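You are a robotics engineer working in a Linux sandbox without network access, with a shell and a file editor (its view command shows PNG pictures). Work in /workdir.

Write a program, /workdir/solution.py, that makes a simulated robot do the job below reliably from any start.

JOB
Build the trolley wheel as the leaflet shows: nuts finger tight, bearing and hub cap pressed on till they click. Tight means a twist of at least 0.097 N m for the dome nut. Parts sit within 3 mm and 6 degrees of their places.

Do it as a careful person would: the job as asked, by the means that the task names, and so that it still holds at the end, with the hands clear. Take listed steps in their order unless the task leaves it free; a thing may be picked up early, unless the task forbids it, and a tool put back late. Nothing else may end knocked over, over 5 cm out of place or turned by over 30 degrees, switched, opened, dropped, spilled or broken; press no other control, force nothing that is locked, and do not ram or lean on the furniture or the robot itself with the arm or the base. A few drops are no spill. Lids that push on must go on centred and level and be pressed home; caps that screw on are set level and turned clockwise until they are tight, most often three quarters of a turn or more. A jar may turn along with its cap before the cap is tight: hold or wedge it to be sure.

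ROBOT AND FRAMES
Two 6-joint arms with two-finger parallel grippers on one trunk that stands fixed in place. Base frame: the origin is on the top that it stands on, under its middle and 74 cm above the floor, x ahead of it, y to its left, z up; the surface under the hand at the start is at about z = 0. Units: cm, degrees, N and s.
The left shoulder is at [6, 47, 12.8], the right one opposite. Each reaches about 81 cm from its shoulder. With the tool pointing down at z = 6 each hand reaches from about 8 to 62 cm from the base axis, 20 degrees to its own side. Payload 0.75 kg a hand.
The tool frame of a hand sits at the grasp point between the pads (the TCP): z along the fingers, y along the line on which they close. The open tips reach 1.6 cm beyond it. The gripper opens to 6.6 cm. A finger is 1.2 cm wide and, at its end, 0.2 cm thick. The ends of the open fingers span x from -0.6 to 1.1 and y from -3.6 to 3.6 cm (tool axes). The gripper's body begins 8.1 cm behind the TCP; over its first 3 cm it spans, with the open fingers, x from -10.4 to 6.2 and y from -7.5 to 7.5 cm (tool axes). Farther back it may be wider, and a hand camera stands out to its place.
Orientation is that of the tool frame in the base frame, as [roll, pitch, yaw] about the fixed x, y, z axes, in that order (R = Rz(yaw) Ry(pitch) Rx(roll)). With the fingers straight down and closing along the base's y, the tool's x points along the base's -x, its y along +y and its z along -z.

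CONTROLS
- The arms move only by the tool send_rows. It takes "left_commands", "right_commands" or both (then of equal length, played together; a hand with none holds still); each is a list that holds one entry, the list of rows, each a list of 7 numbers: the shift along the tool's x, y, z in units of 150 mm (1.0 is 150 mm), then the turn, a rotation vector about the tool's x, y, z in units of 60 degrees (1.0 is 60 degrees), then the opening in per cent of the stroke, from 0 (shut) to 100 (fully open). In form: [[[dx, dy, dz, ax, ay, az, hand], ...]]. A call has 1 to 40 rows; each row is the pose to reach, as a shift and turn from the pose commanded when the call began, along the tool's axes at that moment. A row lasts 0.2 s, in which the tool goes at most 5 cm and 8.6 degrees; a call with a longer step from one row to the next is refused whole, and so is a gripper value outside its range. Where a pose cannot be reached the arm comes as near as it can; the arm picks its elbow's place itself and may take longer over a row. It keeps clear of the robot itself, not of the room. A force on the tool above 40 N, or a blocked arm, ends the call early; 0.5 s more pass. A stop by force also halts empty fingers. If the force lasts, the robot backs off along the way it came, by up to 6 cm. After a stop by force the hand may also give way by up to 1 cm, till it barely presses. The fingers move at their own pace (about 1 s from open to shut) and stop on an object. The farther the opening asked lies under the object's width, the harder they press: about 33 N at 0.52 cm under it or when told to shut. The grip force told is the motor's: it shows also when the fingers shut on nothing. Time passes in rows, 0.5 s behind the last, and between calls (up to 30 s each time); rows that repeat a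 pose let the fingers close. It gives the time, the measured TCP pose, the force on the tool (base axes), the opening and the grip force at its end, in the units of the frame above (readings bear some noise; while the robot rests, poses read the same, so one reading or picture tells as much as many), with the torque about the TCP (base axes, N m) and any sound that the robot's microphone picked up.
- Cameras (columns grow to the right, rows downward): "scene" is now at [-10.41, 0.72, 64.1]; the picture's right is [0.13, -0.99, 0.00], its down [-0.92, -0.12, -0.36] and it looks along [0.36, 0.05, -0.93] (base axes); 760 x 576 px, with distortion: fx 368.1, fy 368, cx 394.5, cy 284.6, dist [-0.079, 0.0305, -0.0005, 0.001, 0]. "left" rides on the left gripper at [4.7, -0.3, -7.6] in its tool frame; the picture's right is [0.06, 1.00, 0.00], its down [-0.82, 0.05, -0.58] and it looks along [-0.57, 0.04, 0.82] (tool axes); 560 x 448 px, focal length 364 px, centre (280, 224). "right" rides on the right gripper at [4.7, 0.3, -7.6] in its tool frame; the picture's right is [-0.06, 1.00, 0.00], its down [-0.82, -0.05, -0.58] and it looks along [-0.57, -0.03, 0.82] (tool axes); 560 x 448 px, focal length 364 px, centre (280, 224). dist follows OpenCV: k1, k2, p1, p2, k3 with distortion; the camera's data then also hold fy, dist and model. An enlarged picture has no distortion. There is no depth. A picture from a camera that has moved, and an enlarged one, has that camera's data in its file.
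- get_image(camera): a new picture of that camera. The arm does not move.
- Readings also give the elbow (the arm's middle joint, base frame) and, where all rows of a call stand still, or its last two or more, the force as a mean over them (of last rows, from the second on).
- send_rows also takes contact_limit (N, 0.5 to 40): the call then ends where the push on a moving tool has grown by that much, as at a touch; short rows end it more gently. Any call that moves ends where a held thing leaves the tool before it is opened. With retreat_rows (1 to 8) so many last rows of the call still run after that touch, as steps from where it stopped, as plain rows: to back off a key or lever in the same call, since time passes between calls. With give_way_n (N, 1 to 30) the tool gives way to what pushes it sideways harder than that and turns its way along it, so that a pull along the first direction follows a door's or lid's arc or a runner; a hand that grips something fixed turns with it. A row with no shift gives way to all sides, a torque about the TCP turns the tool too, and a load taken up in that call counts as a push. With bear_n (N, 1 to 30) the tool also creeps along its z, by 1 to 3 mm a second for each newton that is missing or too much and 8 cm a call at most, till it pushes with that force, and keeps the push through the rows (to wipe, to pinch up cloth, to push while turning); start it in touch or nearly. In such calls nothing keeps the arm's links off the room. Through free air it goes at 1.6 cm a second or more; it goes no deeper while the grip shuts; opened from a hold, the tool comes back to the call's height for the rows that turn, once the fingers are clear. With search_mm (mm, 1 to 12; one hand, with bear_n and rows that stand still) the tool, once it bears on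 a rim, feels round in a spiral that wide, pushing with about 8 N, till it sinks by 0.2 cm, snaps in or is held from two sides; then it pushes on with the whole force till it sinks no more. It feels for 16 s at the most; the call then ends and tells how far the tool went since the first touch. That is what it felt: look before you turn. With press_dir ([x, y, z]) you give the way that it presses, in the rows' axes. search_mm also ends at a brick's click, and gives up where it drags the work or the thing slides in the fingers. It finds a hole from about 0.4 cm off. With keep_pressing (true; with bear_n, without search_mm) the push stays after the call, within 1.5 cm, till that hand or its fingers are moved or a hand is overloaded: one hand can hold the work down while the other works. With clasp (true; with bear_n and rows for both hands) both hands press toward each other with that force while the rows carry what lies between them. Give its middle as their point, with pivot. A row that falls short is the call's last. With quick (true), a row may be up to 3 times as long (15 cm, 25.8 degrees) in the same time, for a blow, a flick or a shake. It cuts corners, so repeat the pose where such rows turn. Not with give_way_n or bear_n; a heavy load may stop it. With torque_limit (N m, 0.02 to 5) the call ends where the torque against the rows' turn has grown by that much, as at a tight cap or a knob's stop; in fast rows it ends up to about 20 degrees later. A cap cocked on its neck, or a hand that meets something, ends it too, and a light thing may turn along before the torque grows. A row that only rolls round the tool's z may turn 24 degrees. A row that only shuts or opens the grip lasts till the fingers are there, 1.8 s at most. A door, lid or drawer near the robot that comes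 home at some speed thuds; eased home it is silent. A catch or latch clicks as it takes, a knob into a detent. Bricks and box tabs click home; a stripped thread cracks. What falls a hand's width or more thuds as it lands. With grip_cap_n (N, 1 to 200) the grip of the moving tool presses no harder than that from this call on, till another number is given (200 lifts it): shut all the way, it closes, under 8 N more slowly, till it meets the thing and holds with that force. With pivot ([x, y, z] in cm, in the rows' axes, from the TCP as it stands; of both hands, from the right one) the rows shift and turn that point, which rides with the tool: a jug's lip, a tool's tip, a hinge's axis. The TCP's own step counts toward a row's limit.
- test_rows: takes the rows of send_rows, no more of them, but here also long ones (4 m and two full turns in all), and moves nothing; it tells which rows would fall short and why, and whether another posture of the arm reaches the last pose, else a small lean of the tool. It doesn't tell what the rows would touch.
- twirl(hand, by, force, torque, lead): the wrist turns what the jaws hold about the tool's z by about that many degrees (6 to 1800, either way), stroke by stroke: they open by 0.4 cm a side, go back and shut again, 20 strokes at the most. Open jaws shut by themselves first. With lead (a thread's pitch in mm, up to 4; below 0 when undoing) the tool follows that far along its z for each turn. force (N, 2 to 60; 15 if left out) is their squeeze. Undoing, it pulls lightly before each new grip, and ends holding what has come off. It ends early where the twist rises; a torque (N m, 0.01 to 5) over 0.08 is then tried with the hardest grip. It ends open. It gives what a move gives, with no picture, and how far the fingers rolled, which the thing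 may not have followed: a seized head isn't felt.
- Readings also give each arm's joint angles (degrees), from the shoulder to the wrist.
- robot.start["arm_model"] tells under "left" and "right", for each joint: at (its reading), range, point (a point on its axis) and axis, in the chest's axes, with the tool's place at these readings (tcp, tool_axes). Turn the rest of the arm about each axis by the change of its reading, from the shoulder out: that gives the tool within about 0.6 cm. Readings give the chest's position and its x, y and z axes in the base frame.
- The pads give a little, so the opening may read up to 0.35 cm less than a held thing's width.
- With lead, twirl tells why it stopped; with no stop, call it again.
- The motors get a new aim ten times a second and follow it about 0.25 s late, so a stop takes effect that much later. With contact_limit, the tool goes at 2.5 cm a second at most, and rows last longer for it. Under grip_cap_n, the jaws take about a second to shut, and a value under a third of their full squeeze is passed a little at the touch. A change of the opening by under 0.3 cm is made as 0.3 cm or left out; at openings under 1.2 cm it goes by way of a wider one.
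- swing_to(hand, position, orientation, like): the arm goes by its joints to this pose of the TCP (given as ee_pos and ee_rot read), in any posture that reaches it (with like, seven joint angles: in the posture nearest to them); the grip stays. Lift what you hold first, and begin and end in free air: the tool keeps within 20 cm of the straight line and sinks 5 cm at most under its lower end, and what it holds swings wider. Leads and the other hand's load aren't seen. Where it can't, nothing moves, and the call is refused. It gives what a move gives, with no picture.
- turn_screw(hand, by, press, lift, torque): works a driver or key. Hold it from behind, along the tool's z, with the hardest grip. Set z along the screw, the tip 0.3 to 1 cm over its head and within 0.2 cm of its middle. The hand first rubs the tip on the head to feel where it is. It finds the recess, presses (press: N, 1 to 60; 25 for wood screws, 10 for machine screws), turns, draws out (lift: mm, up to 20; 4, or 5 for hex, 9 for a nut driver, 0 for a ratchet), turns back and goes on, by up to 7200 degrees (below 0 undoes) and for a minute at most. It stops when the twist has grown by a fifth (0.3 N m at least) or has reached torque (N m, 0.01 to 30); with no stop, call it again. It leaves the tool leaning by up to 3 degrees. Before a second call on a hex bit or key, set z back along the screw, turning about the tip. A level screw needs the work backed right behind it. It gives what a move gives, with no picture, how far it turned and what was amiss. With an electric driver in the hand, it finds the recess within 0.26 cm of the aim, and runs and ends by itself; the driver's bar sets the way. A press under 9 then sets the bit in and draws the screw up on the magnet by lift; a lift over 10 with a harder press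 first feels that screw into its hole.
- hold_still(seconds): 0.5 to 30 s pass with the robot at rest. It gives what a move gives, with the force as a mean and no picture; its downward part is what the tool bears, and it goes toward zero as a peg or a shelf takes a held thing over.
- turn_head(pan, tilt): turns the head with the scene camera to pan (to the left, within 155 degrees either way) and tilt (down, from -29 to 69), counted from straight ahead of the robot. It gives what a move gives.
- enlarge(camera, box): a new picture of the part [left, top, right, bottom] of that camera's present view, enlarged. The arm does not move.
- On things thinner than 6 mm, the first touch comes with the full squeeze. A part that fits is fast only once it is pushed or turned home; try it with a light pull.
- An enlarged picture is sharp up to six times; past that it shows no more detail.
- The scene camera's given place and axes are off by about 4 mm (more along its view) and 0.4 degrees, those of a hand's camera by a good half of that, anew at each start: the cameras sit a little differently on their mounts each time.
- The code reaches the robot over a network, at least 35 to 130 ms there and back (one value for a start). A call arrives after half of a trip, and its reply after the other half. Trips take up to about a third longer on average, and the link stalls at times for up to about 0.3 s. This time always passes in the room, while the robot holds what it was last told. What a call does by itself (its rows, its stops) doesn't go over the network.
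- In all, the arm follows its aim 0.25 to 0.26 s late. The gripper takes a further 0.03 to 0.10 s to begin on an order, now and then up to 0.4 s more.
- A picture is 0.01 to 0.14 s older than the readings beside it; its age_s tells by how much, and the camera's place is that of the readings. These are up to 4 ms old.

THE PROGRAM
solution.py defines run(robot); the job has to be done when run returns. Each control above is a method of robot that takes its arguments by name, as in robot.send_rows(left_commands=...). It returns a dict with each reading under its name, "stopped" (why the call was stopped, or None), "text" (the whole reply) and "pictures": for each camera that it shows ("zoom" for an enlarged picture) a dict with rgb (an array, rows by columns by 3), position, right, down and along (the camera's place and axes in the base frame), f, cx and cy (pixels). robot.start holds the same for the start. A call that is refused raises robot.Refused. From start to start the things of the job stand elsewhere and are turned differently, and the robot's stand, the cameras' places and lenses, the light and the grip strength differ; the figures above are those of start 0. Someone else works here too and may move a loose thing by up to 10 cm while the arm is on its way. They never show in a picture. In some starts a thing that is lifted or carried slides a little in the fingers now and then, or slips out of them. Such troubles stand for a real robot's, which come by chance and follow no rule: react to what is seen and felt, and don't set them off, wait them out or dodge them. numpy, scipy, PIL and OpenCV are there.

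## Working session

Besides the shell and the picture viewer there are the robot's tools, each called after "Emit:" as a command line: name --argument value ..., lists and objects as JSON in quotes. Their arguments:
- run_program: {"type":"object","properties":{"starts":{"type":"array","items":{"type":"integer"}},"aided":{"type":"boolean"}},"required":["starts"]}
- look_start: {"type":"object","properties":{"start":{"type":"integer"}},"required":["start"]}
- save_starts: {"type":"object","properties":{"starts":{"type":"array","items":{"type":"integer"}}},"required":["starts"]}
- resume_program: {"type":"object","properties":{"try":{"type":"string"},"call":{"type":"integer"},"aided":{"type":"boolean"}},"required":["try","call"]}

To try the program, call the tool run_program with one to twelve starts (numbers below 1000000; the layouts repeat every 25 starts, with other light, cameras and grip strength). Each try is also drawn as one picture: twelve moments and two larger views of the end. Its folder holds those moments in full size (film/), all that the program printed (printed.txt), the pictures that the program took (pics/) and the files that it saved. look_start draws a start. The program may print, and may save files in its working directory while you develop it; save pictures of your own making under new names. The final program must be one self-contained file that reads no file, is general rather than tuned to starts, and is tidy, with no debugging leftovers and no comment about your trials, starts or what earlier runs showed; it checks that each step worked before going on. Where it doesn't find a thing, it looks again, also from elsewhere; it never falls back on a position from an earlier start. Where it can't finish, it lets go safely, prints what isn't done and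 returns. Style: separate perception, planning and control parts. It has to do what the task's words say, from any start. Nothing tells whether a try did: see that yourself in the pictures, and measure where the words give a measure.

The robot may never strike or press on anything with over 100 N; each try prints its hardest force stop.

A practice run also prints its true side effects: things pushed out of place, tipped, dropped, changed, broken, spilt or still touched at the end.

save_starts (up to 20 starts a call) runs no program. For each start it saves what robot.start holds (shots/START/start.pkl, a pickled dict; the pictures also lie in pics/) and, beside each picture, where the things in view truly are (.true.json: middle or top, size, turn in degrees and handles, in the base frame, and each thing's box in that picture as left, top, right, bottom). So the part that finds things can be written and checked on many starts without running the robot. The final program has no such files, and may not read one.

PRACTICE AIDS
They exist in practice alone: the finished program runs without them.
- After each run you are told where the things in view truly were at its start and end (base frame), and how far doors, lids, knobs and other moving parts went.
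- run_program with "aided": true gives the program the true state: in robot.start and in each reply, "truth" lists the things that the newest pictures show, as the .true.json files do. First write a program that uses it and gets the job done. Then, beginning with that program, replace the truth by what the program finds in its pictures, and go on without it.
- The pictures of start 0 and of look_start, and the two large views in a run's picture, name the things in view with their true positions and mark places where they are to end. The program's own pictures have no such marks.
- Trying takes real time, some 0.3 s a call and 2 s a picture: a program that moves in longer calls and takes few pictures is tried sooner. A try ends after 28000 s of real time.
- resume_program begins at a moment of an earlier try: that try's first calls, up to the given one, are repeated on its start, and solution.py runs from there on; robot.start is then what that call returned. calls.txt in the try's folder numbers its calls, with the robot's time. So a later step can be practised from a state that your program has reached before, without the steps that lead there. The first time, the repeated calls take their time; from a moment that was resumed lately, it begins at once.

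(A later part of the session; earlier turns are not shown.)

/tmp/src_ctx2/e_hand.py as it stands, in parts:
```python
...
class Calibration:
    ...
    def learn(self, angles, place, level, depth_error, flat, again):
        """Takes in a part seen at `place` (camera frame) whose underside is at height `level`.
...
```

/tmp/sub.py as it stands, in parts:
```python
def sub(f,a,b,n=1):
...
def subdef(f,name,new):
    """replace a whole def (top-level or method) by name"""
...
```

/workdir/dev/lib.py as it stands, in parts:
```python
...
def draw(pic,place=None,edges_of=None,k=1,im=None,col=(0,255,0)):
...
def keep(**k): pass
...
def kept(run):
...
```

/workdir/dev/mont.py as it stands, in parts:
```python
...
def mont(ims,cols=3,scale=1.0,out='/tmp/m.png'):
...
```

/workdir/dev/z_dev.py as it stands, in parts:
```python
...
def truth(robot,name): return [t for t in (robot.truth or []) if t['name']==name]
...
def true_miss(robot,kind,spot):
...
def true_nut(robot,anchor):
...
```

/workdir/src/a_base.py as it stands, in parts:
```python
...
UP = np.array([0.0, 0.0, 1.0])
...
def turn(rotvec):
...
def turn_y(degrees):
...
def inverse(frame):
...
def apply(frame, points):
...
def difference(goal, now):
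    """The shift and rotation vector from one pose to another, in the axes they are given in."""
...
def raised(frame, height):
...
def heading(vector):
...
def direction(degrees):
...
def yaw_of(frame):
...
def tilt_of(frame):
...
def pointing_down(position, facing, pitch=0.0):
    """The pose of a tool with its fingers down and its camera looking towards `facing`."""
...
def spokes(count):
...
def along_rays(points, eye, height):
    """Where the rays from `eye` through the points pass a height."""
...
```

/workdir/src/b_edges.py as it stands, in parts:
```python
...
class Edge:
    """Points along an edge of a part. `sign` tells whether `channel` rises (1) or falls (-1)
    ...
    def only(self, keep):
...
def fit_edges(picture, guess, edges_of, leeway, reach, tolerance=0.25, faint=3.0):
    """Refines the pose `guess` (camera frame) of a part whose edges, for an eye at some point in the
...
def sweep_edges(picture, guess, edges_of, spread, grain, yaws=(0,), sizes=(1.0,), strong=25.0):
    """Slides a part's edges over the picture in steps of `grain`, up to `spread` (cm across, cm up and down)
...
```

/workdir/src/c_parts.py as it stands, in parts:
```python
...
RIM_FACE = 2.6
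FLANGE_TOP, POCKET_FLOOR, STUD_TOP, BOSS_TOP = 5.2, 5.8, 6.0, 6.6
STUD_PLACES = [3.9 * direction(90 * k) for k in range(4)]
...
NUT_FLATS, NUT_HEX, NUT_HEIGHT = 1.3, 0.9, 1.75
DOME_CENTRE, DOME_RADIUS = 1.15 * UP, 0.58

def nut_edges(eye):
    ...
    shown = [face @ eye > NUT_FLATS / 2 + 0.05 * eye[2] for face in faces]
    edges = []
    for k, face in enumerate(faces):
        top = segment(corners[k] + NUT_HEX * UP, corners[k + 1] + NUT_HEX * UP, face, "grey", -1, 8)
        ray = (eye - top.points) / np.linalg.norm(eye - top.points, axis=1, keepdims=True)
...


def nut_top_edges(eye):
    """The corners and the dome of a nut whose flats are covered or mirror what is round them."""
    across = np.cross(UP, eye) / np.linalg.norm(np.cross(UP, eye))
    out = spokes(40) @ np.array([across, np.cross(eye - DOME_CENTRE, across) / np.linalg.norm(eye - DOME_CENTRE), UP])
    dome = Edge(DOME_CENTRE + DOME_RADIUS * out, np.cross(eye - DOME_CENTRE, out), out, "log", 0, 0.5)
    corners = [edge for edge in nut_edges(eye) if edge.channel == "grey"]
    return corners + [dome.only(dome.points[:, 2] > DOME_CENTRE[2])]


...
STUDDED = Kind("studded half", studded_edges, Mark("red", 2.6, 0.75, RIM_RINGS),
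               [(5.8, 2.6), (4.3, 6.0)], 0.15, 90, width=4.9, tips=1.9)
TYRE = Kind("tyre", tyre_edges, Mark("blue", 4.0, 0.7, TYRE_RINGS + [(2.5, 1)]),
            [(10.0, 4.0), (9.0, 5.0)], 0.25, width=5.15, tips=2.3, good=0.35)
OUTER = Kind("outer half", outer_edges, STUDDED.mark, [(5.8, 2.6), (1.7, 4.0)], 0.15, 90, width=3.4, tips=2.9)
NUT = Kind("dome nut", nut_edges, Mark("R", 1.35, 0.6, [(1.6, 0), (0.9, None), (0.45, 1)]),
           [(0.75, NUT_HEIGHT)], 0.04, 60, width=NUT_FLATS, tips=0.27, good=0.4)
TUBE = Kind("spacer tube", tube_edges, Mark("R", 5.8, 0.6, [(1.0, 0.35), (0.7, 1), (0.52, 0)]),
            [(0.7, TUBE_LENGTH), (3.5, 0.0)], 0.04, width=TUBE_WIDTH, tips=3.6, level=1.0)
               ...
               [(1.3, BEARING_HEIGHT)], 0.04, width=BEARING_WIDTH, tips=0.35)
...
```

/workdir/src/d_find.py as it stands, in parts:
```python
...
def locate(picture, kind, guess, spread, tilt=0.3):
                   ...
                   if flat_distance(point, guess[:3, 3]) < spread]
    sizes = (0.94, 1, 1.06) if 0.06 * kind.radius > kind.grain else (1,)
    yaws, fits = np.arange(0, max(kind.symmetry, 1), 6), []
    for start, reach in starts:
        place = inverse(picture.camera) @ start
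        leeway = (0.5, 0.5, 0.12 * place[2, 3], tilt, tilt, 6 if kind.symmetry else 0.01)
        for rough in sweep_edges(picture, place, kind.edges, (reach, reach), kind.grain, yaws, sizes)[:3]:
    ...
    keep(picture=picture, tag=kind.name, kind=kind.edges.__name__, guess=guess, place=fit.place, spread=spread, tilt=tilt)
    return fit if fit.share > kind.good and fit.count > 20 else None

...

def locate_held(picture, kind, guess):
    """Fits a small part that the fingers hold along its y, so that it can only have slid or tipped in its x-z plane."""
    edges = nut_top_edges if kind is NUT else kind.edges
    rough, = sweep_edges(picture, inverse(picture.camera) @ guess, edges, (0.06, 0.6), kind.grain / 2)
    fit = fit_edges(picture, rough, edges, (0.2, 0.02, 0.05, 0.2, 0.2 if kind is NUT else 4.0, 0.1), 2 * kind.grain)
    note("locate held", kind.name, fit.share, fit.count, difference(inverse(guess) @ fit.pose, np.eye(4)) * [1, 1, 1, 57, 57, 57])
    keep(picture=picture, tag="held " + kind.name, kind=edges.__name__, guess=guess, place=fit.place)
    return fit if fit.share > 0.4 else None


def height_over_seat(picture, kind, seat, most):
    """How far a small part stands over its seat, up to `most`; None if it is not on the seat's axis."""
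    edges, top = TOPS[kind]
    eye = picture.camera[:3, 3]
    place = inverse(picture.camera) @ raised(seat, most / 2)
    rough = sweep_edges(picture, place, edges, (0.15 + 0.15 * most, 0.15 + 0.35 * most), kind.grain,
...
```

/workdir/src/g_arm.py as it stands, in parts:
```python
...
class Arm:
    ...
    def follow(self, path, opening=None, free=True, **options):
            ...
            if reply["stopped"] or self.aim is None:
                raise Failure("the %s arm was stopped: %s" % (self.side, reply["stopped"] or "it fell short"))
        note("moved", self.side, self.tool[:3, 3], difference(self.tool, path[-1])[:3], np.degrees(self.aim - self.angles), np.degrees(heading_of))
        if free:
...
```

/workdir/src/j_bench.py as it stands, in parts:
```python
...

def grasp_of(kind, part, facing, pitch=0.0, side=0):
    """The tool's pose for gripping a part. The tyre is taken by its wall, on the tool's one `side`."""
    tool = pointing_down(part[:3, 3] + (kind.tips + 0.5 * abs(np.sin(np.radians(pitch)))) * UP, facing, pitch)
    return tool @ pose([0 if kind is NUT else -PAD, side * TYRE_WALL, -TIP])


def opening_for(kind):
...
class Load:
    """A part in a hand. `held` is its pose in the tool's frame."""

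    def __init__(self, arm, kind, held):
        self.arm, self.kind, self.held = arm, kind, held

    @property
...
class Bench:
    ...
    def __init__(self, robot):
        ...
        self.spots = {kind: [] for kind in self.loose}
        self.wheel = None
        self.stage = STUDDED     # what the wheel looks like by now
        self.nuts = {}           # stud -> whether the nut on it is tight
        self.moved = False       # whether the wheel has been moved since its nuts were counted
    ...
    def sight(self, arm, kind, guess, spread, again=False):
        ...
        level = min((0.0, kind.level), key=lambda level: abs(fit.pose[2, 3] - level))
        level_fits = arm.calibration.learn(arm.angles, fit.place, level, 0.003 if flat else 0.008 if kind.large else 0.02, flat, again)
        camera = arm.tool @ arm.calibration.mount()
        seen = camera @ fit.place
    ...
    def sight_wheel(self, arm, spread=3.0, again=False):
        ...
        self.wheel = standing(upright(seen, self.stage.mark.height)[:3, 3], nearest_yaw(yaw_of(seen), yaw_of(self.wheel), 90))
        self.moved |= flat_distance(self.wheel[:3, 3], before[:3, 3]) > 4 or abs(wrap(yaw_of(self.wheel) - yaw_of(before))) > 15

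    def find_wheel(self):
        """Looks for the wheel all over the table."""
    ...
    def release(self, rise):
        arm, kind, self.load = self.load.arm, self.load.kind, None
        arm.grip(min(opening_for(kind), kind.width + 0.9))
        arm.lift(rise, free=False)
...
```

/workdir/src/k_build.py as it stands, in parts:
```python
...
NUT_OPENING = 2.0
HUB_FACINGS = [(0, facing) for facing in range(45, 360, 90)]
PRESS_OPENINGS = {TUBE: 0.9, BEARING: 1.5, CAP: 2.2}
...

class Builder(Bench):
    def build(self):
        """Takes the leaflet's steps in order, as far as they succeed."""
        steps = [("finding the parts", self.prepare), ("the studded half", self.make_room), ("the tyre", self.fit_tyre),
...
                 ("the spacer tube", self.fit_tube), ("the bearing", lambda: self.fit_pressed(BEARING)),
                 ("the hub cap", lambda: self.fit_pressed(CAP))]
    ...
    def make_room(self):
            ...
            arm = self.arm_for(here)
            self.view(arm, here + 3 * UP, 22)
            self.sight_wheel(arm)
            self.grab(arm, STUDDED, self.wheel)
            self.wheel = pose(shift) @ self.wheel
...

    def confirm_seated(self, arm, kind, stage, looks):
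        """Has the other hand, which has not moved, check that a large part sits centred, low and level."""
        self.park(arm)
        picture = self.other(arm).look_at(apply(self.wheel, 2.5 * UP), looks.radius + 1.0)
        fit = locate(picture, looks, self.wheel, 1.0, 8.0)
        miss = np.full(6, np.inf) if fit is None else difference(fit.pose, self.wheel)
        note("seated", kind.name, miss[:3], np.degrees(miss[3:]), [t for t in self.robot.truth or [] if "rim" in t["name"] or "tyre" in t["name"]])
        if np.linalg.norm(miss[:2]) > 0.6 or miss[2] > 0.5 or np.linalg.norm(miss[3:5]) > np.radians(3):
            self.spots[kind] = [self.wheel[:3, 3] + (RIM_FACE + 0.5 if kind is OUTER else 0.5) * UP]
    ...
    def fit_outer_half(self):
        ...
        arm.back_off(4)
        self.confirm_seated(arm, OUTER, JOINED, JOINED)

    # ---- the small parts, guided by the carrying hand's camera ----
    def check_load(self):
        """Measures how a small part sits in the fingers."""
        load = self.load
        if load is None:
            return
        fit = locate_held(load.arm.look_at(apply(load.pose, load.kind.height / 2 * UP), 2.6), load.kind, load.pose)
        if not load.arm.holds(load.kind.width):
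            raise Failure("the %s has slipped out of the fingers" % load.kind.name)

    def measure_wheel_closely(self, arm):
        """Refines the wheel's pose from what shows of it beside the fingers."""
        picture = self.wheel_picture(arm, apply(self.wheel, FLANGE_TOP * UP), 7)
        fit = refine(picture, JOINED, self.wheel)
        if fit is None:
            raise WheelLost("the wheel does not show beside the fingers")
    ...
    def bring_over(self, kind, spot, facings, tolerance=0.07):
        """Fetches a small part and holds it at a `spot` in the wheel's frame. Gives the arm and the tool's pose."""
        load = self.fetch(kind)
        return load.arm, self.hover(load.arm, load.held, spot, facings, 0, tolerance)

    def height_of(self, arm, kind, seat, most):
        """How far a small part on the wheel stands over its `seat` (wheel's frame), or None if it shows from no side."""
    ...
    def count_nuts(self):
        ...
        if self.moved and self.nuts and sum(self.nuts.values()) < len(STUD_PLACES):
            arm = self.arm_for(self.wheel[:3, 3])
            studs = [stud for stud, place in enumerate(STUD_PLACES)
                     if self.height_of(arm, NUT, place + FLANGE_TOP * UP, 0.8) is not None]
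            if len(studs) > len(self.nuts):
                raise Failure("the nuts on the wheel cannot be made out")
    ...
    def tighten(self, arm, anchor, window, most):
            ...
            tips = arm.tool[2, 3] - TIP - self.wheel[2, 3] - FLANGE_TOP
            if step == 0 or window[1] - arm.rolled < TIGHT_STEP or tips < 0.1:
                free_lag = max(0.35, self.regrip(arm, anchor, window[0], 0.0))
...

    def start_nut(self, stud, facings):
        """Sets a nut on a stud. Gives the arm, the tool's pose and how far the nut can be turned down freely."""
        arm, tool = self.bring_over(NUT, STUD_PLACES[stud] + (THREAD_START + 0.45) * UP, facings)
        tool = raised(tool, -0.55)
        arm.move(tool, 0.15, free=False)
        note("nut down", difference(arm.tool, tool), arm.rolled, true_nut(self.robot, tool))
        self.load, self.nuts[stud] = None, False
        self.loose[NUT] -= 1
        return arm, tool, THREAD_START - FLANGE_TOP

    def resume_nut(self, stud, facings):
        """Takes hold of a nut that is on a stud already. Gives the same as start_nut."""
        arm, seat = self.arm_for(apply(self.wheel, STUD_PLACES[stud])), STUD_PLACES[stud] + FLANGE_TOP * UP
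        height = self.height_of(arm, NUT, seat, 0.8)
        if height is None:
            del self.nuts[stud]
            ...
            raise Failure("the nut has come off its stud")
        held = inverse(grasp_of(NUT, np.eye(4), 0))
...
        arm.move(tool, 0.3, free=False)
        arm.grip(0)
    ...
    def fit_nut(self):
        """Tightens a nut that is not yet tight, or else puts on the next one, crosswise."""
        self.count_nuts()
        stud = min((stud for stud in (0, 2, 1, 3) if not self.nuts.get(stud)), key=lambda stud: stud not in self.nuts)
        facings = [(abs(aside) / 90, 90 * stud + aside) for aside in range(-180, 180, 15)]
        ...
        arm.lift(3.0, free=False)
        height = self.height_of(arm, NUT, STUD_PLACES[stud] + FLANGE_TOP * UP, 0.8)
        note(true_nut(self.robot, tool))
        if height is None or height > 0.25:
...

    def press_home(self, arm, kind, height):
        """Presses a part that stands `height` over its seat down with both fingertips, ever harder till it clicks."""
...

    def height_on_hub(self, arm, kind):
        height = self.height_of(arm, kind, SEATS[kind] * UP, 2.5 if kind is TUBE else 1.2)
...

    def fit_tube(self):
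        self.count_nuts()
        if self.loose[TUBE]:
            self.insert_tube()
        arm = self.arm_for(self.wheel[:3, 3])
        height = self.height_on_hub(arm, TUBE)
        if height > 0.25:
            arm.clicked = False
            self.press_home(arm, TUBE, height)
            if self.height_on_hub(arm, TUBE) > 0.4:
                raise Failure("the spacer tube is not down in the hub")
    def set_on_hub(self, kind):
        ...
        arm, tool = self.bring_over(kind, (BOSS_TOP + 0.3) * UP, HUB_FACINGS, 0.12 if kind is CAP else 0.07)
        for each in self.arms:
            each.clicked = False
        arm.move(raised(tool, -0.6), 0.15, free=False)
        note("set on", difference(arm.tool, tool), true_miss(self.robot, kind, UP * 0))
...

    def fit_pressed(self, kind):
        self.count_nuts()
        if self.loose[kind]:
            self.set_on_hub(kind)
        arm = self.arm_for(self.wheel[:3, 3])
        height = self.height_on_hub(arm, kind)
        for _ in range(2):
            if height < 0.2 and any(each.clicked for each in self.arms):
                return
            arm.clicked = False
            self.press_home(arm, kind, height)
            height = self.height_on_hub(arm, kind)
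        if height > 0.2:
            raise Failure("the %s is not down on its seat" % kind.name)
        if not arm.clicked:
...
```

```bash
cd /workdir
cp /tmp/st.py /tmp/st2.py /tmp/sub.py dev/; cat > /tmp/ed.py <<'E'
exec(open('/tmp/sub.py').read())
# nut model
sub('c_parts.py','DOME_CENTRE, DOME_RADIUS = 1.15 * UP, 0.58','DOME_CENTRE, DOME_RADIUS = 1.15 * UP, 0.59')
sub('c_parts.py','''    edges = []
    for k, face in enumerate(faces):
''','''    across = np.cross(UP, eye) / np.linalg.norm(np.cross(UP, eye))
    out = spokes(40) @ np.array([across, np.cross(eye - DOME_CENTRE, across) / np.linalg.norm(eye - DOME_CENTRE), UP])
    dome = Edge(DOME_CENTRE + DOME_RADIUS * out, np.cross(eye - DOME_CENTRE, out), out, "log", 0, 0.5)
    edges = [dome.only(dome.points[:, 2] > DOME_CENTRE[2])]
    for k, face in enumerate(faces):
''')
subdef('c_parts.py','nut_top_edges','''def nut_top_edges(eye):
    """The corners and the dome of a nut whose flats are covered or mirror what is round them."""
    return [edge.only(edge.points[:, 2] >= NUT_HEX) for edge in nut_edges(eye)]
''')
sub('c_parts.py','tips=0.27, good=0.4)','tips=0.27, good=0.25)')
sub('d_find.py','''    sizes = (0.94, 1, 1.06) if 0.06 * kind.radius > kind.grain else (1,)
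''','''    sizes = (1,) if kind is NUT else (0.94, 1, 1.06)  # a nut's edges are too faint to tell its distance
''')
sub('d_find.py','''(0.5, 0.5, 0.12 * place[2, 3], tilt''','''(0.5, 0.5, 0.25 if kind is NUT else 0.12 * place[2, 3], tilt''')
sub('d_find.py','''    return fit if fit.share > kind.good and fit.count > 20 else None''','''    return fit if fit.share > kind.good and fit.count > 15 else None''')
subdef('d_find.py','height_over_seat','''def locate_over_seat(picture, kind, seat, most):
    """The pose of a small part that stands up to `most` over its seat; None if it is not on the seat's axis.
    The bearing and the cap may be cocked."""
    edges, top = TOPS[kind]
    eye, cocked = picture.camera[:3, 3], kind in (BEARING, CAP)
    leeway = (0.3, 0.3, 0.5, *[8 if cocked else 0.3] * 2, 6 if kind.symmetry else 0.01)
    fits = []
    for lean in [0 * UP] + list(np.radians(12) * spokes(6)) * cocked:
        place = inverse(picture.camera) @ raised(seat, most / 2) @ pose(rotation=turn(lean))
        rough = sweep_edges(picture, place, edges, (0.15 + 0.15 * most, 0.15 + 0.35 * most), kind.grain,
                            np.arange(0, kind.symmetry + 1, 6))
        fits += [fit_edges(picture, each, edges, leeway, 2.5 * kind.grain) for each in rough[:3]]
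    fit = max(fits, key=lambda fit: fit.count)
    heights = np.arange(-0.6, most + 0.6, 0.02)
    ray = along_rays(apply(fit.pose, top * UP), eye, seat[2, 3] + top + heights[:, None])
    aside = np.linalg.norm(ray[:, :2] - seat[:2, 3], axis=1)
    note("height", kind.name, fit.share, fit.count, heights[aside.argmin()], aside.min(), tilt_of(fit.pose))
    keep(picture=picture, tag="seated " + kind.name, kind=edges.__name__, guess=seat, place=fit.place)
    if fit.share < 0.38 or aside.min() > 0.2 + 0.01 * tilt_of(fit.pose):
        return None
    return pose(seat[:3, 3] + heights[aside.argmin()] * UP, fit.pose[:3, :3])
''')
subdef('j_bench.py','grasp_of','''def grasp_of(kind, part, facing, pitch=0.0, side=0):
    """The tool's pose for gripping a part. The tyre is taken by its wall, on the tool's one `side`.
    Pitched fingers have their lowest corner near the part's middle."""
    tool = pointing_down(part[:3, 3] + kind.tips * UP, facing, pitch)
    return tool @ pose([0.35 * np.sign(pitch) - PAD * (pitch != 0 or kind is not NUT), side * TYRE_WALL, -TIP])
''')
sub('j_bench.py','''        level_fits = arm.calibration.learn(arm.angles, fit.place, level, 0.003 if flat else 0.008 if kind.large else 0.02, flat, again)
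''','''        depth_error = 0.003 if flat else 0.03 if kind in (NUT, TUBE) else 0.008
        level_fits = arm.calibration.learn(arm.angles, fit.place, level, depth_error, flat, again)
''')
sub('j_bench.py','''        self.wheel = None
''','''        self.wheel = None
        self.witness = None      # the arm that has measured the wheel's pose
''')
sub('j_bench.py','''        self.moved |= flat''','''        self.witness = arm
        self.moved |= flat''')
sub('j_bench.py','''        arm.grip(min(opening_for(kind), kind.width + 0.9))''','''        arm.grip(opening_for(kind) if kind.large else kind.width + 0.9)''')
E
python3 /tmp/ed.py; cat > /tmp/v.py <<'E'
exec(open('/workdir/dev/lib.py').read())
def note(*a): print(*[round(x,2) if isinstance(x,float) else x for x in a],end=' | ')
for s in (25,26,27,30,33,36):
    print('\n',s)
    for k in kept('028_start%d'%s):
        t=k.get('tag','')
        if t in('seated bearing','seated hub cap'):
            r=locate_over_seat(k['pic'],BEARING if 'bear' in t else CAP,k['guess'],1.2); print(r is not None and round(heading(r[:3,2])))
E
python3 /tmp/v.py
```

```text
 25
height bearing 0.76 104 0.08 0.02 0.28 | -157
height bearing 0.82 111 -0.04 0.01 0.26 | -123
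height hub cap 0.91 87 -0.02 0.01 0.33 | -121

 26
height bearing 0.71 97 0.56 0.02 14.26 | -85
height bearing 0.82 111 0.46 0.09 14.25 | -84
height bearing 0.73 99 0.48 0.08 14.22 | -85

 27
height bearing 0.75 102 0.1 0.02 0.11 | -65
height bearing 0.75 102 0.0 0.0 0.19 | -43
height hub cap 0.91 87 0.16 0.01 0.19 | -32
height hub cap 0.91 87 0.0 0.01 0.23 | -14

 30
height bearing 0.76 103 0.1 0.02 0.32 | -100
height bearing 0.78 106 0.04 0.01 0.27 | -97
height hub cap 0.96 92 0.12 0.01 0.4 | -65
height hub cap 0.94 90 -0.02 0.0 0.25 | -61

 33
height bearing 0.76 103 0.14 0.01 0.16 | -99
height bearing 0.81 110 0.0 0.01 0.13 | -74
height hub cap 0.9 86 0.42 0.01 0.3 | -57
height hub cap 0.91 87 0.0 0.0 0.19 | -85

 36
height bearing 0.71 96 0.54 0.03 15.96 | -100
height bearing 0.82 111 0.44 0.11 15.97 | -99
height bearing 0.72 98 0.54 0.07 15.91 | -100
```

```bash
cd /workdir && cat > /tmp/v.py <<'E'
exec(open('/workdir/dev/lib.py').read())
def lh(picture, kind, guess):
    edges = nut_top_edges if kind is NUT else kind.edges
    leeway = (0.2, 0.02, 0.05, 0.2, 0.2, 0.1) if kind is NUT else (0.2, 0.03, 0.2, 0.2, 6.0, 0.1)
    fits=[]
    for tip in (0,) if kind is NUT else (0,-8,8):
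        rough, = sweep_edges(picture, inverse(picture.camera) @ guess @ pose(rotation=turn_y(tip)), edges, (0.06, 0.6), kind.grain / 2)
        fits+=[fit_edges(picture, rough, edges, leeway, 2.5 * kind.grain, t) for t in (0.25,0.6)]
    return max(fits,key=lambda f:f.count)
ims=[]
for s in range(25,37):
    for k in kept('028_start%d'%s):
        t=k.get('tag','')
        if t in('held bearing','held hub cap','held spacer tube'):
            kind={'b':BEARING,'h':CAP,'s':TUBE}[t[5]]
            f=lh(k['pic'],kind,k['guess']); old=difference(inverse(k['guess'])@k['pic'].camera@k['place'],np.eye(4))*[1,1,1,57,57,57]; new=difference(inverse(k['guess'])@f.pose,np.eye(4))*[1,1,1,57,57,57]
            if np.abs(old-new)[[0,2]].max()>.035 or abs(new[4])>1.2 or f.share<.6: print(s,k['call'],t,'%.2f'%f.share,old[[0,2,4]],new[[0,2,4]])
            if s in(30,33) and kind is CAP: ims.append(draw(k['pic'],f.place,kind.edges))
mont(ims,4,.7)
E
python3 /tmp/v.py
```

```text
25 628 held spacer tube 0.50 [ 0.04  0.03 -0.14] [-0.01  0.05  0.4 ]
26 599 held spacer tube 0.52 [ 0.03  0.06 -0.02] [0.02 0.08 0.01]
28 631 held spacer tube 0.57 [-0.01  0.02  0.01] [-0.01  0.03  0.  ]
29 578 held bearing 0.74 [ 0.04  0.09 -0.97] [ 0.01  0.13 -0.39]
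30 568 held bearing 0.68 [ 0.07 -0.01  0.46] [ 0.1  -0.05 -0.26]
30 590 held bearing 0.64 [ 0.07 -0.02  0.32] [ 0.1  -0.05 -0.28]
30 642 held hub cap 0.94 [-0.02  0.    1.51] [ 0.14 -0.22 -0.2 ]
30 657 held hub cap 0.90 [ 0.1   0.02 -2.41] [ 0.14 -0.22 -0.03]
32 551 held spacer tube 0.72 [-0.04 -0.06  0.33] [-0.02 -0.14  0.51]
32 561 held spacer tube 0.70 [-0.05 -0.07  0.39] [-0.02 -0.13  0.56]
32 603 held bearing 0.64 [ 0.06 -0.03  0.32] [ 0.09 -0.06 -0.29]
33 526 held spacer tube 0.68 [0.03 0.06 0.66] [ 0.06 -0.03  0.85]
33 546 held spacer tube 0.77 [0.04 0.05 0.62] [ 0.06 -0.02  0.87]
33 648 held hub cap 0.92 [ 0.1   0.07 -1.94] [ 0.    0.2  -0.57]
33 658 held hub cap 0.96 [0.02 0.14 0.01] [ 0.01  0.18 -0.59]
35 518 held spacer tube 0.56 [ 0.09  0.06 -0.51] [ 0.12  0.18 -1.81]
35 528 held spacer tube 0.70 [0.02 0.06 0.42] [-0.01  0.24 -0.56]
36 668 held spacer tube 0.85 [0.09 0.13 0.18] [ 0.05  0.26 -0.49]
36 678 held spacer tube 0.88 [0.08 0.13 0.19] [ 0.05  0.26 -0.48]
```

View /tmp/m.png

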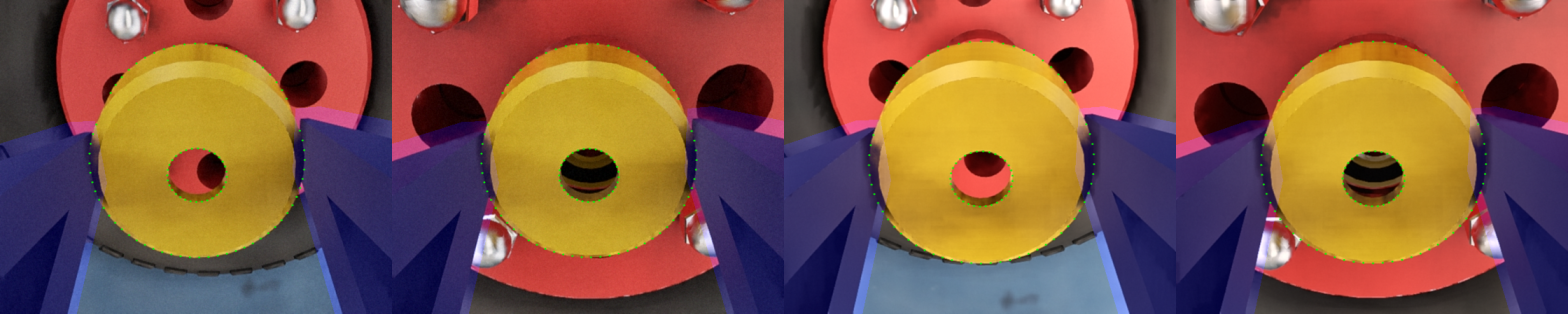

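```bash
cd /workdir && cat > /tmp/ed.py <<'E'
exec(open('/tmp/sub.py').read())
subdef('d_find.py','locate_held','''def locate_held(picture, kind, guess):
    """Fits a small part that the fingers hold along its y, so that it can only have slid or tipped in its x-z plane."""
    edges, tips, leeway = kind.edges, (0, -8, 8), (0.2, 0.03, 0.2, 0.2, 6.0, 0.1)
    if kind is NUT:
        edges, tips, leeway = nut_top_edges, (0,), (0.2, 0.02, 0.05, 0.2, 0.2, 0.1)
    fits = []
    for tip in tips:
        place = inverse(picture.camera) @ guess @ pose(rotation=turn_y(tip))
        rough, = sweep_edges(picture, place, edges, (0.06, 0.6), kind.grain / 2)
        fits += [fit_edges(picture, rough, edges, leeway, 2.5 * kind.grain, tolerance) for tolerance in (0.25, 0.6)]
    fit = max(fits, key=lambda fit: fit.count)
    note("locate held", kind.name, fit.share, fit.count, difference(inverse(guess) @ fit.pose, np.eye(4)) * [1, 1, 1, 57, 57, 57])
    keep(picture=picture, tag="held " + kind.name, kind=edges.__name__, guess=guess, place=fit.place)
    return fit if fit.share > 0.7 * kind.good else None
''')
sub('j_bench.py','''    """A part in a hand. `held` is its pose in the tool's frame."""

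    def __init__(self, arm, kind, held):
        self.arm, self.kind, self.held = arm, kind, held
''','''    """A part in a hand. `held` is its pose in the tool's frame, `gripped` was that when the fingers shut."""

    def __init__(self, arm, kind, held):
        self.arm, self.kind, self.held, self.gripped = arm, kind, held, held
''')
subdef('k_build.py','check_load','''    def check_load(self):
        """Measures how a small part sits in the fingers. One that has slid far has to be gripped anew."""
        load = self.load
        if load is None:
            return
        arm, expected = load.arm, load.arm.tool @ load.gripped
        fit = locate_held(arm.look_at(apply(expected, load.kind.height / 2 * UP), 2.6), load.kind, expected)
        if fit is None or not arm.holds(load.kind.width):
            raise Failure("the %s does not show in the fingers" % load.kind.name)
        load.held = inverse(arm.tool) @ fit.pose
        slide = difference(load.held, load.gripped)
        if np.linalg.norm(slide[:3]) > (0.25 if load.kind is NUT else 0.45) or np.linalg.norm(slide[3:]) > np.radians(4):
            raise Failure("the %s has slid in the fingers" % load.kind.name)
''')
subdef('k_build.py','hover','''    def hover(self, arm, spot, facings, tolerance, point=None, opening=0):
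        """Brings the load's underside, or else a `point` of the tool, to a `spot` in the wheel's frame. `facings`
        are (cost, facing), also in the wheel's frame. Gives the tool's pose."""

        def tool_for(facing):
            return self.wheel @ pointing_down(spot, facing) @ pose(-(self.load.held[:3, 3] if point is None else point))

        options = [(cost, tool_for(facing), facing) for cost, facing in facings]
        height = options[0][1][2, 3] - spot[2] + CARRY
        _, facing = self.choose(arm, options, max(opening, 2.0), height, 0, self.wheel[:3, 3])
        view = arm.viewpoint(apply(self.wheel, FLANGE_TOP * UP), yaw_of(self.wheel) + facing, 20, angle=18)
        arm.travel(raised(view, max(0.0, height - view[2, 3])), height, opening=opening)
        self.check_load()
        self.sight_wheel(arm)
        if self.moved:
            raise Failure("the wheel has been moved")
        arm.travel(raised(tool_for(facing), 1.5), 0)
        for allowed in tolerance + 0.015 * np.arange(7):
            arm.settle(tool_for(facing), 0.7 * allowed, 1.2, 3)
            self.measure_wheel_closely(arm)
            self.check_load()
            miss = difference(tool_for(facing), arm.tool)
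            note("hover miss", miss[:3], np.degrees(miss[3:]), self.load and true_miss(self.robot, self.load.kind, spot))
            if np.linalg.norm(miss[:2]) < allowed:
                return tool_for(facing)
        raise Failure("the %s hand does not come to rest over the wheel" % arm.side)
''')
sub('k_build.py','''        load = self.fetch(kind)
        return load.arm, self.hover(load.arm, load.held, spot, facings, 0, tolerance)
''','''        arm = self.fetch(kind).arm
        return arm, self.hover(arm, spot, facings, tolerance)
''')
subdef('k_build.py','height_of','''    def find_on_wheel(self, kind, seat, most):
        """The pose, from its `seat` in the wheel's frame, of a small part that stands up to `most` over it.
        None if it shows there from no side."""
        arm, middle = self.witness, seat + (TOPS[kind][1] + most / 2) * UP
        self.park(self.other(arm))
        for twist in (0, 60, -60):
            self.view(arm, apply(self.wheel, middle), 17, twist, 12, 30)
            self.sight_wheel(arm)
            part = locate_over_seat(arm.look_at(apply(self.wheel, middle), 2.5), kind, self.wheel @ pose(seat), most)
            if part is not None:
                return inverse(self.wheel @ pose(seat)) @ part
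        return None

    def nut_height(self, stud):
        """How far the nut on a stud stands over the flange; None if there is none."""
        nut = self.find_on_wheel(NUT, STUD_PLACES[stud] + FLANGE_TOP * UP, 0.8)
        return None if nut is None else nut[2, 3]
''')
sub('k_build.py','''            arm = self.arm_for(self.wheel[:3, 3])
            studs = [stud for stud, place in enumerate(STUD_PLACES)
                     if self.height_of(arm, NUT, place + FLANGE_TOP * UP, 0.8) is not None]
''','''            studs = [stud for stud in range(len(STUD_PLACES)) if self.nut_height(stud) is not None]
''')
subdef('k_build.py','start_nut','''    def start_nut(self, stud, facings):
        """Sets a nut on a stud. Gives the arm, the tool's pose on the stud's axis and how far the nut turns down freely."""
        arm, tool = self.bring_over(NUT, STUD_PLACES[stud] + (THREAD_START + 0.45) * UP, facings)
        tool = raised(tool, -0.55)
        arm.move(tool, 0.15, free=False)
        note("nut down", difference(arm.tool, tool), arm.rolled, true_nut(self.robot, tool))
        tool = tool @ pose(self.load.held[:3, 3] * [1, 1, 0])
        self.load, self.nuts[stud] = None, False
        self.loose[NUT] -= 1
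        return arm, tool, THREAD_START - FLANGE_TOP
''')
sub('k_build.py','''        arm, seat = self.arm_for(apply(self.wheel, STUD_PLACES[stud])), STUD_PLACES[stud] + FLANGE_TOP * UP
        height = self.height_of(arm, NUT, seat, 0.8)
''','''        arm, height = self.witness, self.nut_height(stud)
''')
sub('k_build.py','''        held = inverse(grasp_of(NUT, np.eye(4), 0))
        tool = raised(self.hover(arm, held, seat + (max(height, 0) + 1.8) * UP, facings, NUT_OPENING, 0.1), -1.75)
''','''        spot = STUD_PLACES[stud] + (FLANGE_TOP + max(height, 0) + NUT.tips + 1.8) * UP
        tool = raised(self.hover(arm, spot, facings, 0.1, TIP * UP, NUT_OPENING), -1.75)
''')
sub('k_build.py','''        height = self.height_of(arm, NUT, STUD_PLACES[stud] + FLANGE_TOP * UP, 0.8)
''','''        height = self.nut_height(stud)
''')
sub('k_build.py',' or tips < 0.1:',' or tips < 0.03:')
subdef('k_build.py','press_home','''    def press_home(self, kind, part):
        """Presses a part on the hub down with both fingertips, ever harder till it clicks. Of a cocked one, a
        finger meets the high side first."""
        arm, top = self.witness, SEATS[kind] + part[2, 3] + kind.height
        spot = max(top + np.linalg.norm(part[:2, 2]), BOSS_TOP) + 0.4
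        facings = [(abs(direction(facing) @ part[:3, 2]) * 20, facing) for _, facing in HUB_FACINGS]
        tool = self.hover(arm, spot * UP, facings, 0.12, FINGERTIPS, PRESS_OPENINGS[kind])
        arm.lift(top - spot - 0.1, 0.3, free=False)
        force, arm.clicked = 6.0, False
        while force < (24 if kind is TUBE else 50) and not arm.clicked:
            before = arm.tool[2, 3]
            reply = arm.bear(tool, force)
            note("press", force, arm.tool[2, 3] - TIP - self.wheel[2, 3], reply[arm.side + "_force"], true_miss(self.robot, kind, UP * 0))
            force += 10 if reply["stopped"] else 1 if before - arm.tool[2, 3] > 0.15 else 4
        arm.bear(tool)
        arm.lift(3.0, free=False)
''')
subdef('k_build.py','height_on_hub','''    def find_on_hub(self, kind):
        part = self.find_on_wheel(kind, SEATS[kind] * UP, 2.5 if kind is TUBE else 1.2)
        note(true_miss(self.robot, kind, UP * 0))
        if part is None:
            self.loose[kind] = 1
            raise Failure("the %s is not on the hub" % kind.name)
        return part
''')
subdef('k_build.py','fit_tube','''    def fit_tube(self):
        self.count_nuts()
        if self.loose[TUBE]:
            self.insert_tube()
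        tube = self.find_on_hub(TUBE)
        if tube[2, 3] > 0.3:
            self.press_home(TUBE, tube)
            if self.find_on_hub(TUBE)[2, 3] > 0.4:
                raise Failure("the spacer tube is not down in the hub")
''')
subdef('k_build.py','fit_pressed','''    def fit_pressed(self, kind):
        self.count_nuts()
        if self.loose[kind]:
            self.set_on_hub(kind)
        part = self.find_on_hub(kind)
        for _ in range(2):
            if part[2, 3] > 0.2 or not self.witness.clicked:
                self.press_home(kind, part)
                part = self.find_on_hub(kind)
        if part[2, 3] > 0.2 or tilt_of(part) > 4:
            raise Failure("the %s is not down on its seat" % kind.name)
        if not self.witness.clicked:
            print("The %s is down on its seat, but no click was heard." % kind.name)
''')
sub('k_build.py','''        for each in self.arms:
            each.clicked = False
''','''        arm.clicked = False
''')
sub('k_build.py','HUB_FACINGS = [','FINGERTIPS = np.array([PAD, 0, TIP])\nHUB_FACINGS = [')
subdef('k_build.py','confirm_seated','''    def seating_of(self, kind, eye):
        """A large part's pose in the wheel's frame, as seen by the hand that has measured the wheel from there."""
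        fit = locate(eye.look_at(apply(self.wheel, 2.5 * UP), kind.radius + 1.0), kind, self.wheel, 1.0, 8.0)
        note("seated", kind.name, fit and (inverse(self.wheel) @ fit.pose)[:3, 2:].T, [(t["centre"], t["tilt"]) for t in self.robot.truth or [] if "rim" in t["name"] or "tyre" in t["name"]])
        return None if fit is None else inverse(self.wheel) @ fit.pose

    def press_down(self, spot):
        """Bears down with the shut fingertips on a `spot` in the wheel's frame."""
        point = apply(self.wheel, spot)
        arm = self.arm_for(point)
        self.view(arm, apply(self.wheel, 3 * UP), 26)
        self.sight_wheel(arm)
        point = apply(self.wheel, spot)
        options = [(0, pointing_down(point, arm.bearing(point) + twist) @ pose(-FINGERTIPS)) for twist in range(-90, 91, 30)]
        tool, = self.choose(arm, options, 0, 12, 1.5, self.wheel[:3, 3])
        arm.travel(raised(tool, 1.5), 12, opening=0)
        arm.move(tool, 0.4, free=False)
        for force in (8, 12, 16, 16, 16):
            arm.bear(tool, force)
        arm.bear(tool)
        arm.lift(5.0, free=False)
        self.park(arm)
''')
subdef('k_build.py','fit_tyre','''    def lay_tyre(self):
        load = self.fetch(TYRE)
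        arm = load.arm
        seat = raised(self.carry_watched(6.0, 45 - heading(inverse(load.held)[:3, 3]), 0.15), -5.55)
        arm.move(seat, 0.4, free=False)
        note("tyre down", difference(arm.tool, seat))
        if arm.tool[2, 3] - seat[2, 3] > 1.5:
            raise Failure("the tyre does not go down over the studded half")
        self.stage, self.loose[TYRE] = TYRED, 0
        self.release(7.0)

    def fit_tyre(self):
        if self.loose[TYRE]:
            self.lay_tyre()
        for _ in range(3):
            eye = self.witness
            self.park(self.other(eye))
            self.watch(eye)
            self.sight_wheel(eye)
            tyre = self.seating_of(TYRE, eye)
            if sits_right(tyre, 0.6):
                return
            if tyre is None or np.linalg.norm(tyre[:2, 3]) > 1.5:
                break
            self.press_down(apply(tyre, TYRE_WALL * direction(heading(-tyre[:3, 2])) + TYRE.height * UP))
        self.stage, self.loose[TYRE], self.spots[TYRE] = STUDDED, 1, [self.wheel[:3, 3].copy()]
        raise Failure("the tyre does not sit right")
''')
sub('k_build.py','''        self.confirm_seated(arm, OUTER, JOINED, JOINED)
''','''        self.park(arm)
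        if not sits_right(self.seating_of(JOINED, self.other(arm)), 0.45):
            self.spots[OUTER] = [apply(self.wheel, (RIM_FACE + 0.5) * UP)]
            raise Failure("the outer half does not sit right")
        self.stage, self.loose[OUTER], self.witness = JOINED, 0, arm
''')
sub('k_build.py','''

class Builder(Bench):''','''

def sits_right(part, tolerance):
    """Whether a pose, taken from a part's seat, is centred, low and level."""
    return part is not None and max(np.linalg.norm(part[:2, 3]), part[2, 3]) < tolerance and tilt_of(part) < 3


class Builder(Bench):''')
sub('k_build.py','''                 ("the outer half", self.fit_outer_half), ("the dome nuts", self.fit_nut),
''','''                 ("the outer half", self.fit_outer_half), ("the dome nuts", self.fit_nut),
''')
sub('k_build.py','''        self.count_nuts()
        stud = min(''','''        if not self.nuts:
            self.look_over_wheel(self.witness)
        self.count_nuts()
        stud = min(''')
sub('k_build.py','''        point = apply(self.wheel, spot)
        arm = self.arm_for(point)
        self.view(arm, apply(self.wheel, 3 * UP), 26)
        self.sight_wheel(arm)
''','''        arm = self.arm_for(apply(self.wheel, spot))
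        self.look_over_wheel(arm)
''')
sub('k_build.py','''            self.view(arm, here + 3 * UP, 22)
            self.sight_wheel(arm)
''','''            self.look_over_wheel(arm)
''')
sub('j_bench.py','''    def find_wheel(self):''','''    def look_over_wheel(self, arm):
        self.park(self.other(arm))
        self.view(arm, apply(self.wheel, 3 * UP), 24)
        self.sight_wheel(arm)

    def find_wheel(self):''')
sub('g_arm.py','''                raise Failure("the %s arm was stopped: %s" % (self.side, reply["stopped"] or "it fell short"))
''','''                note("force", reply[self.side + "_force"], np.degrees(np.array(aims[first:first + 20]) - self.angles)[:8])
                raise Failure("the %s arm was stopped: %s" % (self.side, reply["stopped"] or "it fell short"))
''')
E
python3 /tmp/ed.py; cat > dev/x9.py <<'E'
def experiment(robot):
    b=Builder(robot); k=int(abs(truth(robot,'studded rim half')[0]['yaw']))
    for s in (b.prepare,b.make_room,b.fit_tyre,b.fit_outer_half): b.attempt(s)
    b.look_over_wheel(b.witness); b.moved=False
    bo=b.bring_over
    for kind,r in ((BEARING,[.14,.2,.26][k%3]),(CAP,.3)):
        a=[0,90,180,270,45,135][k//3%6]; note('=====',kind.name,'offset',r,a)
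        def off(*x):
            arm,tool=bo(*x); tool=tool@pose(r*direction(a)); arm.settle(tool,.05,1.2,4); return arm,tool
        b.bring_over=off
        try: b.attempt(lambda:b.fit_pressed(kind))
        except Failure as f: print(kind.name,f); break
E
python3 dev/build.py dev/x9.py
```

```text
(no output)
```

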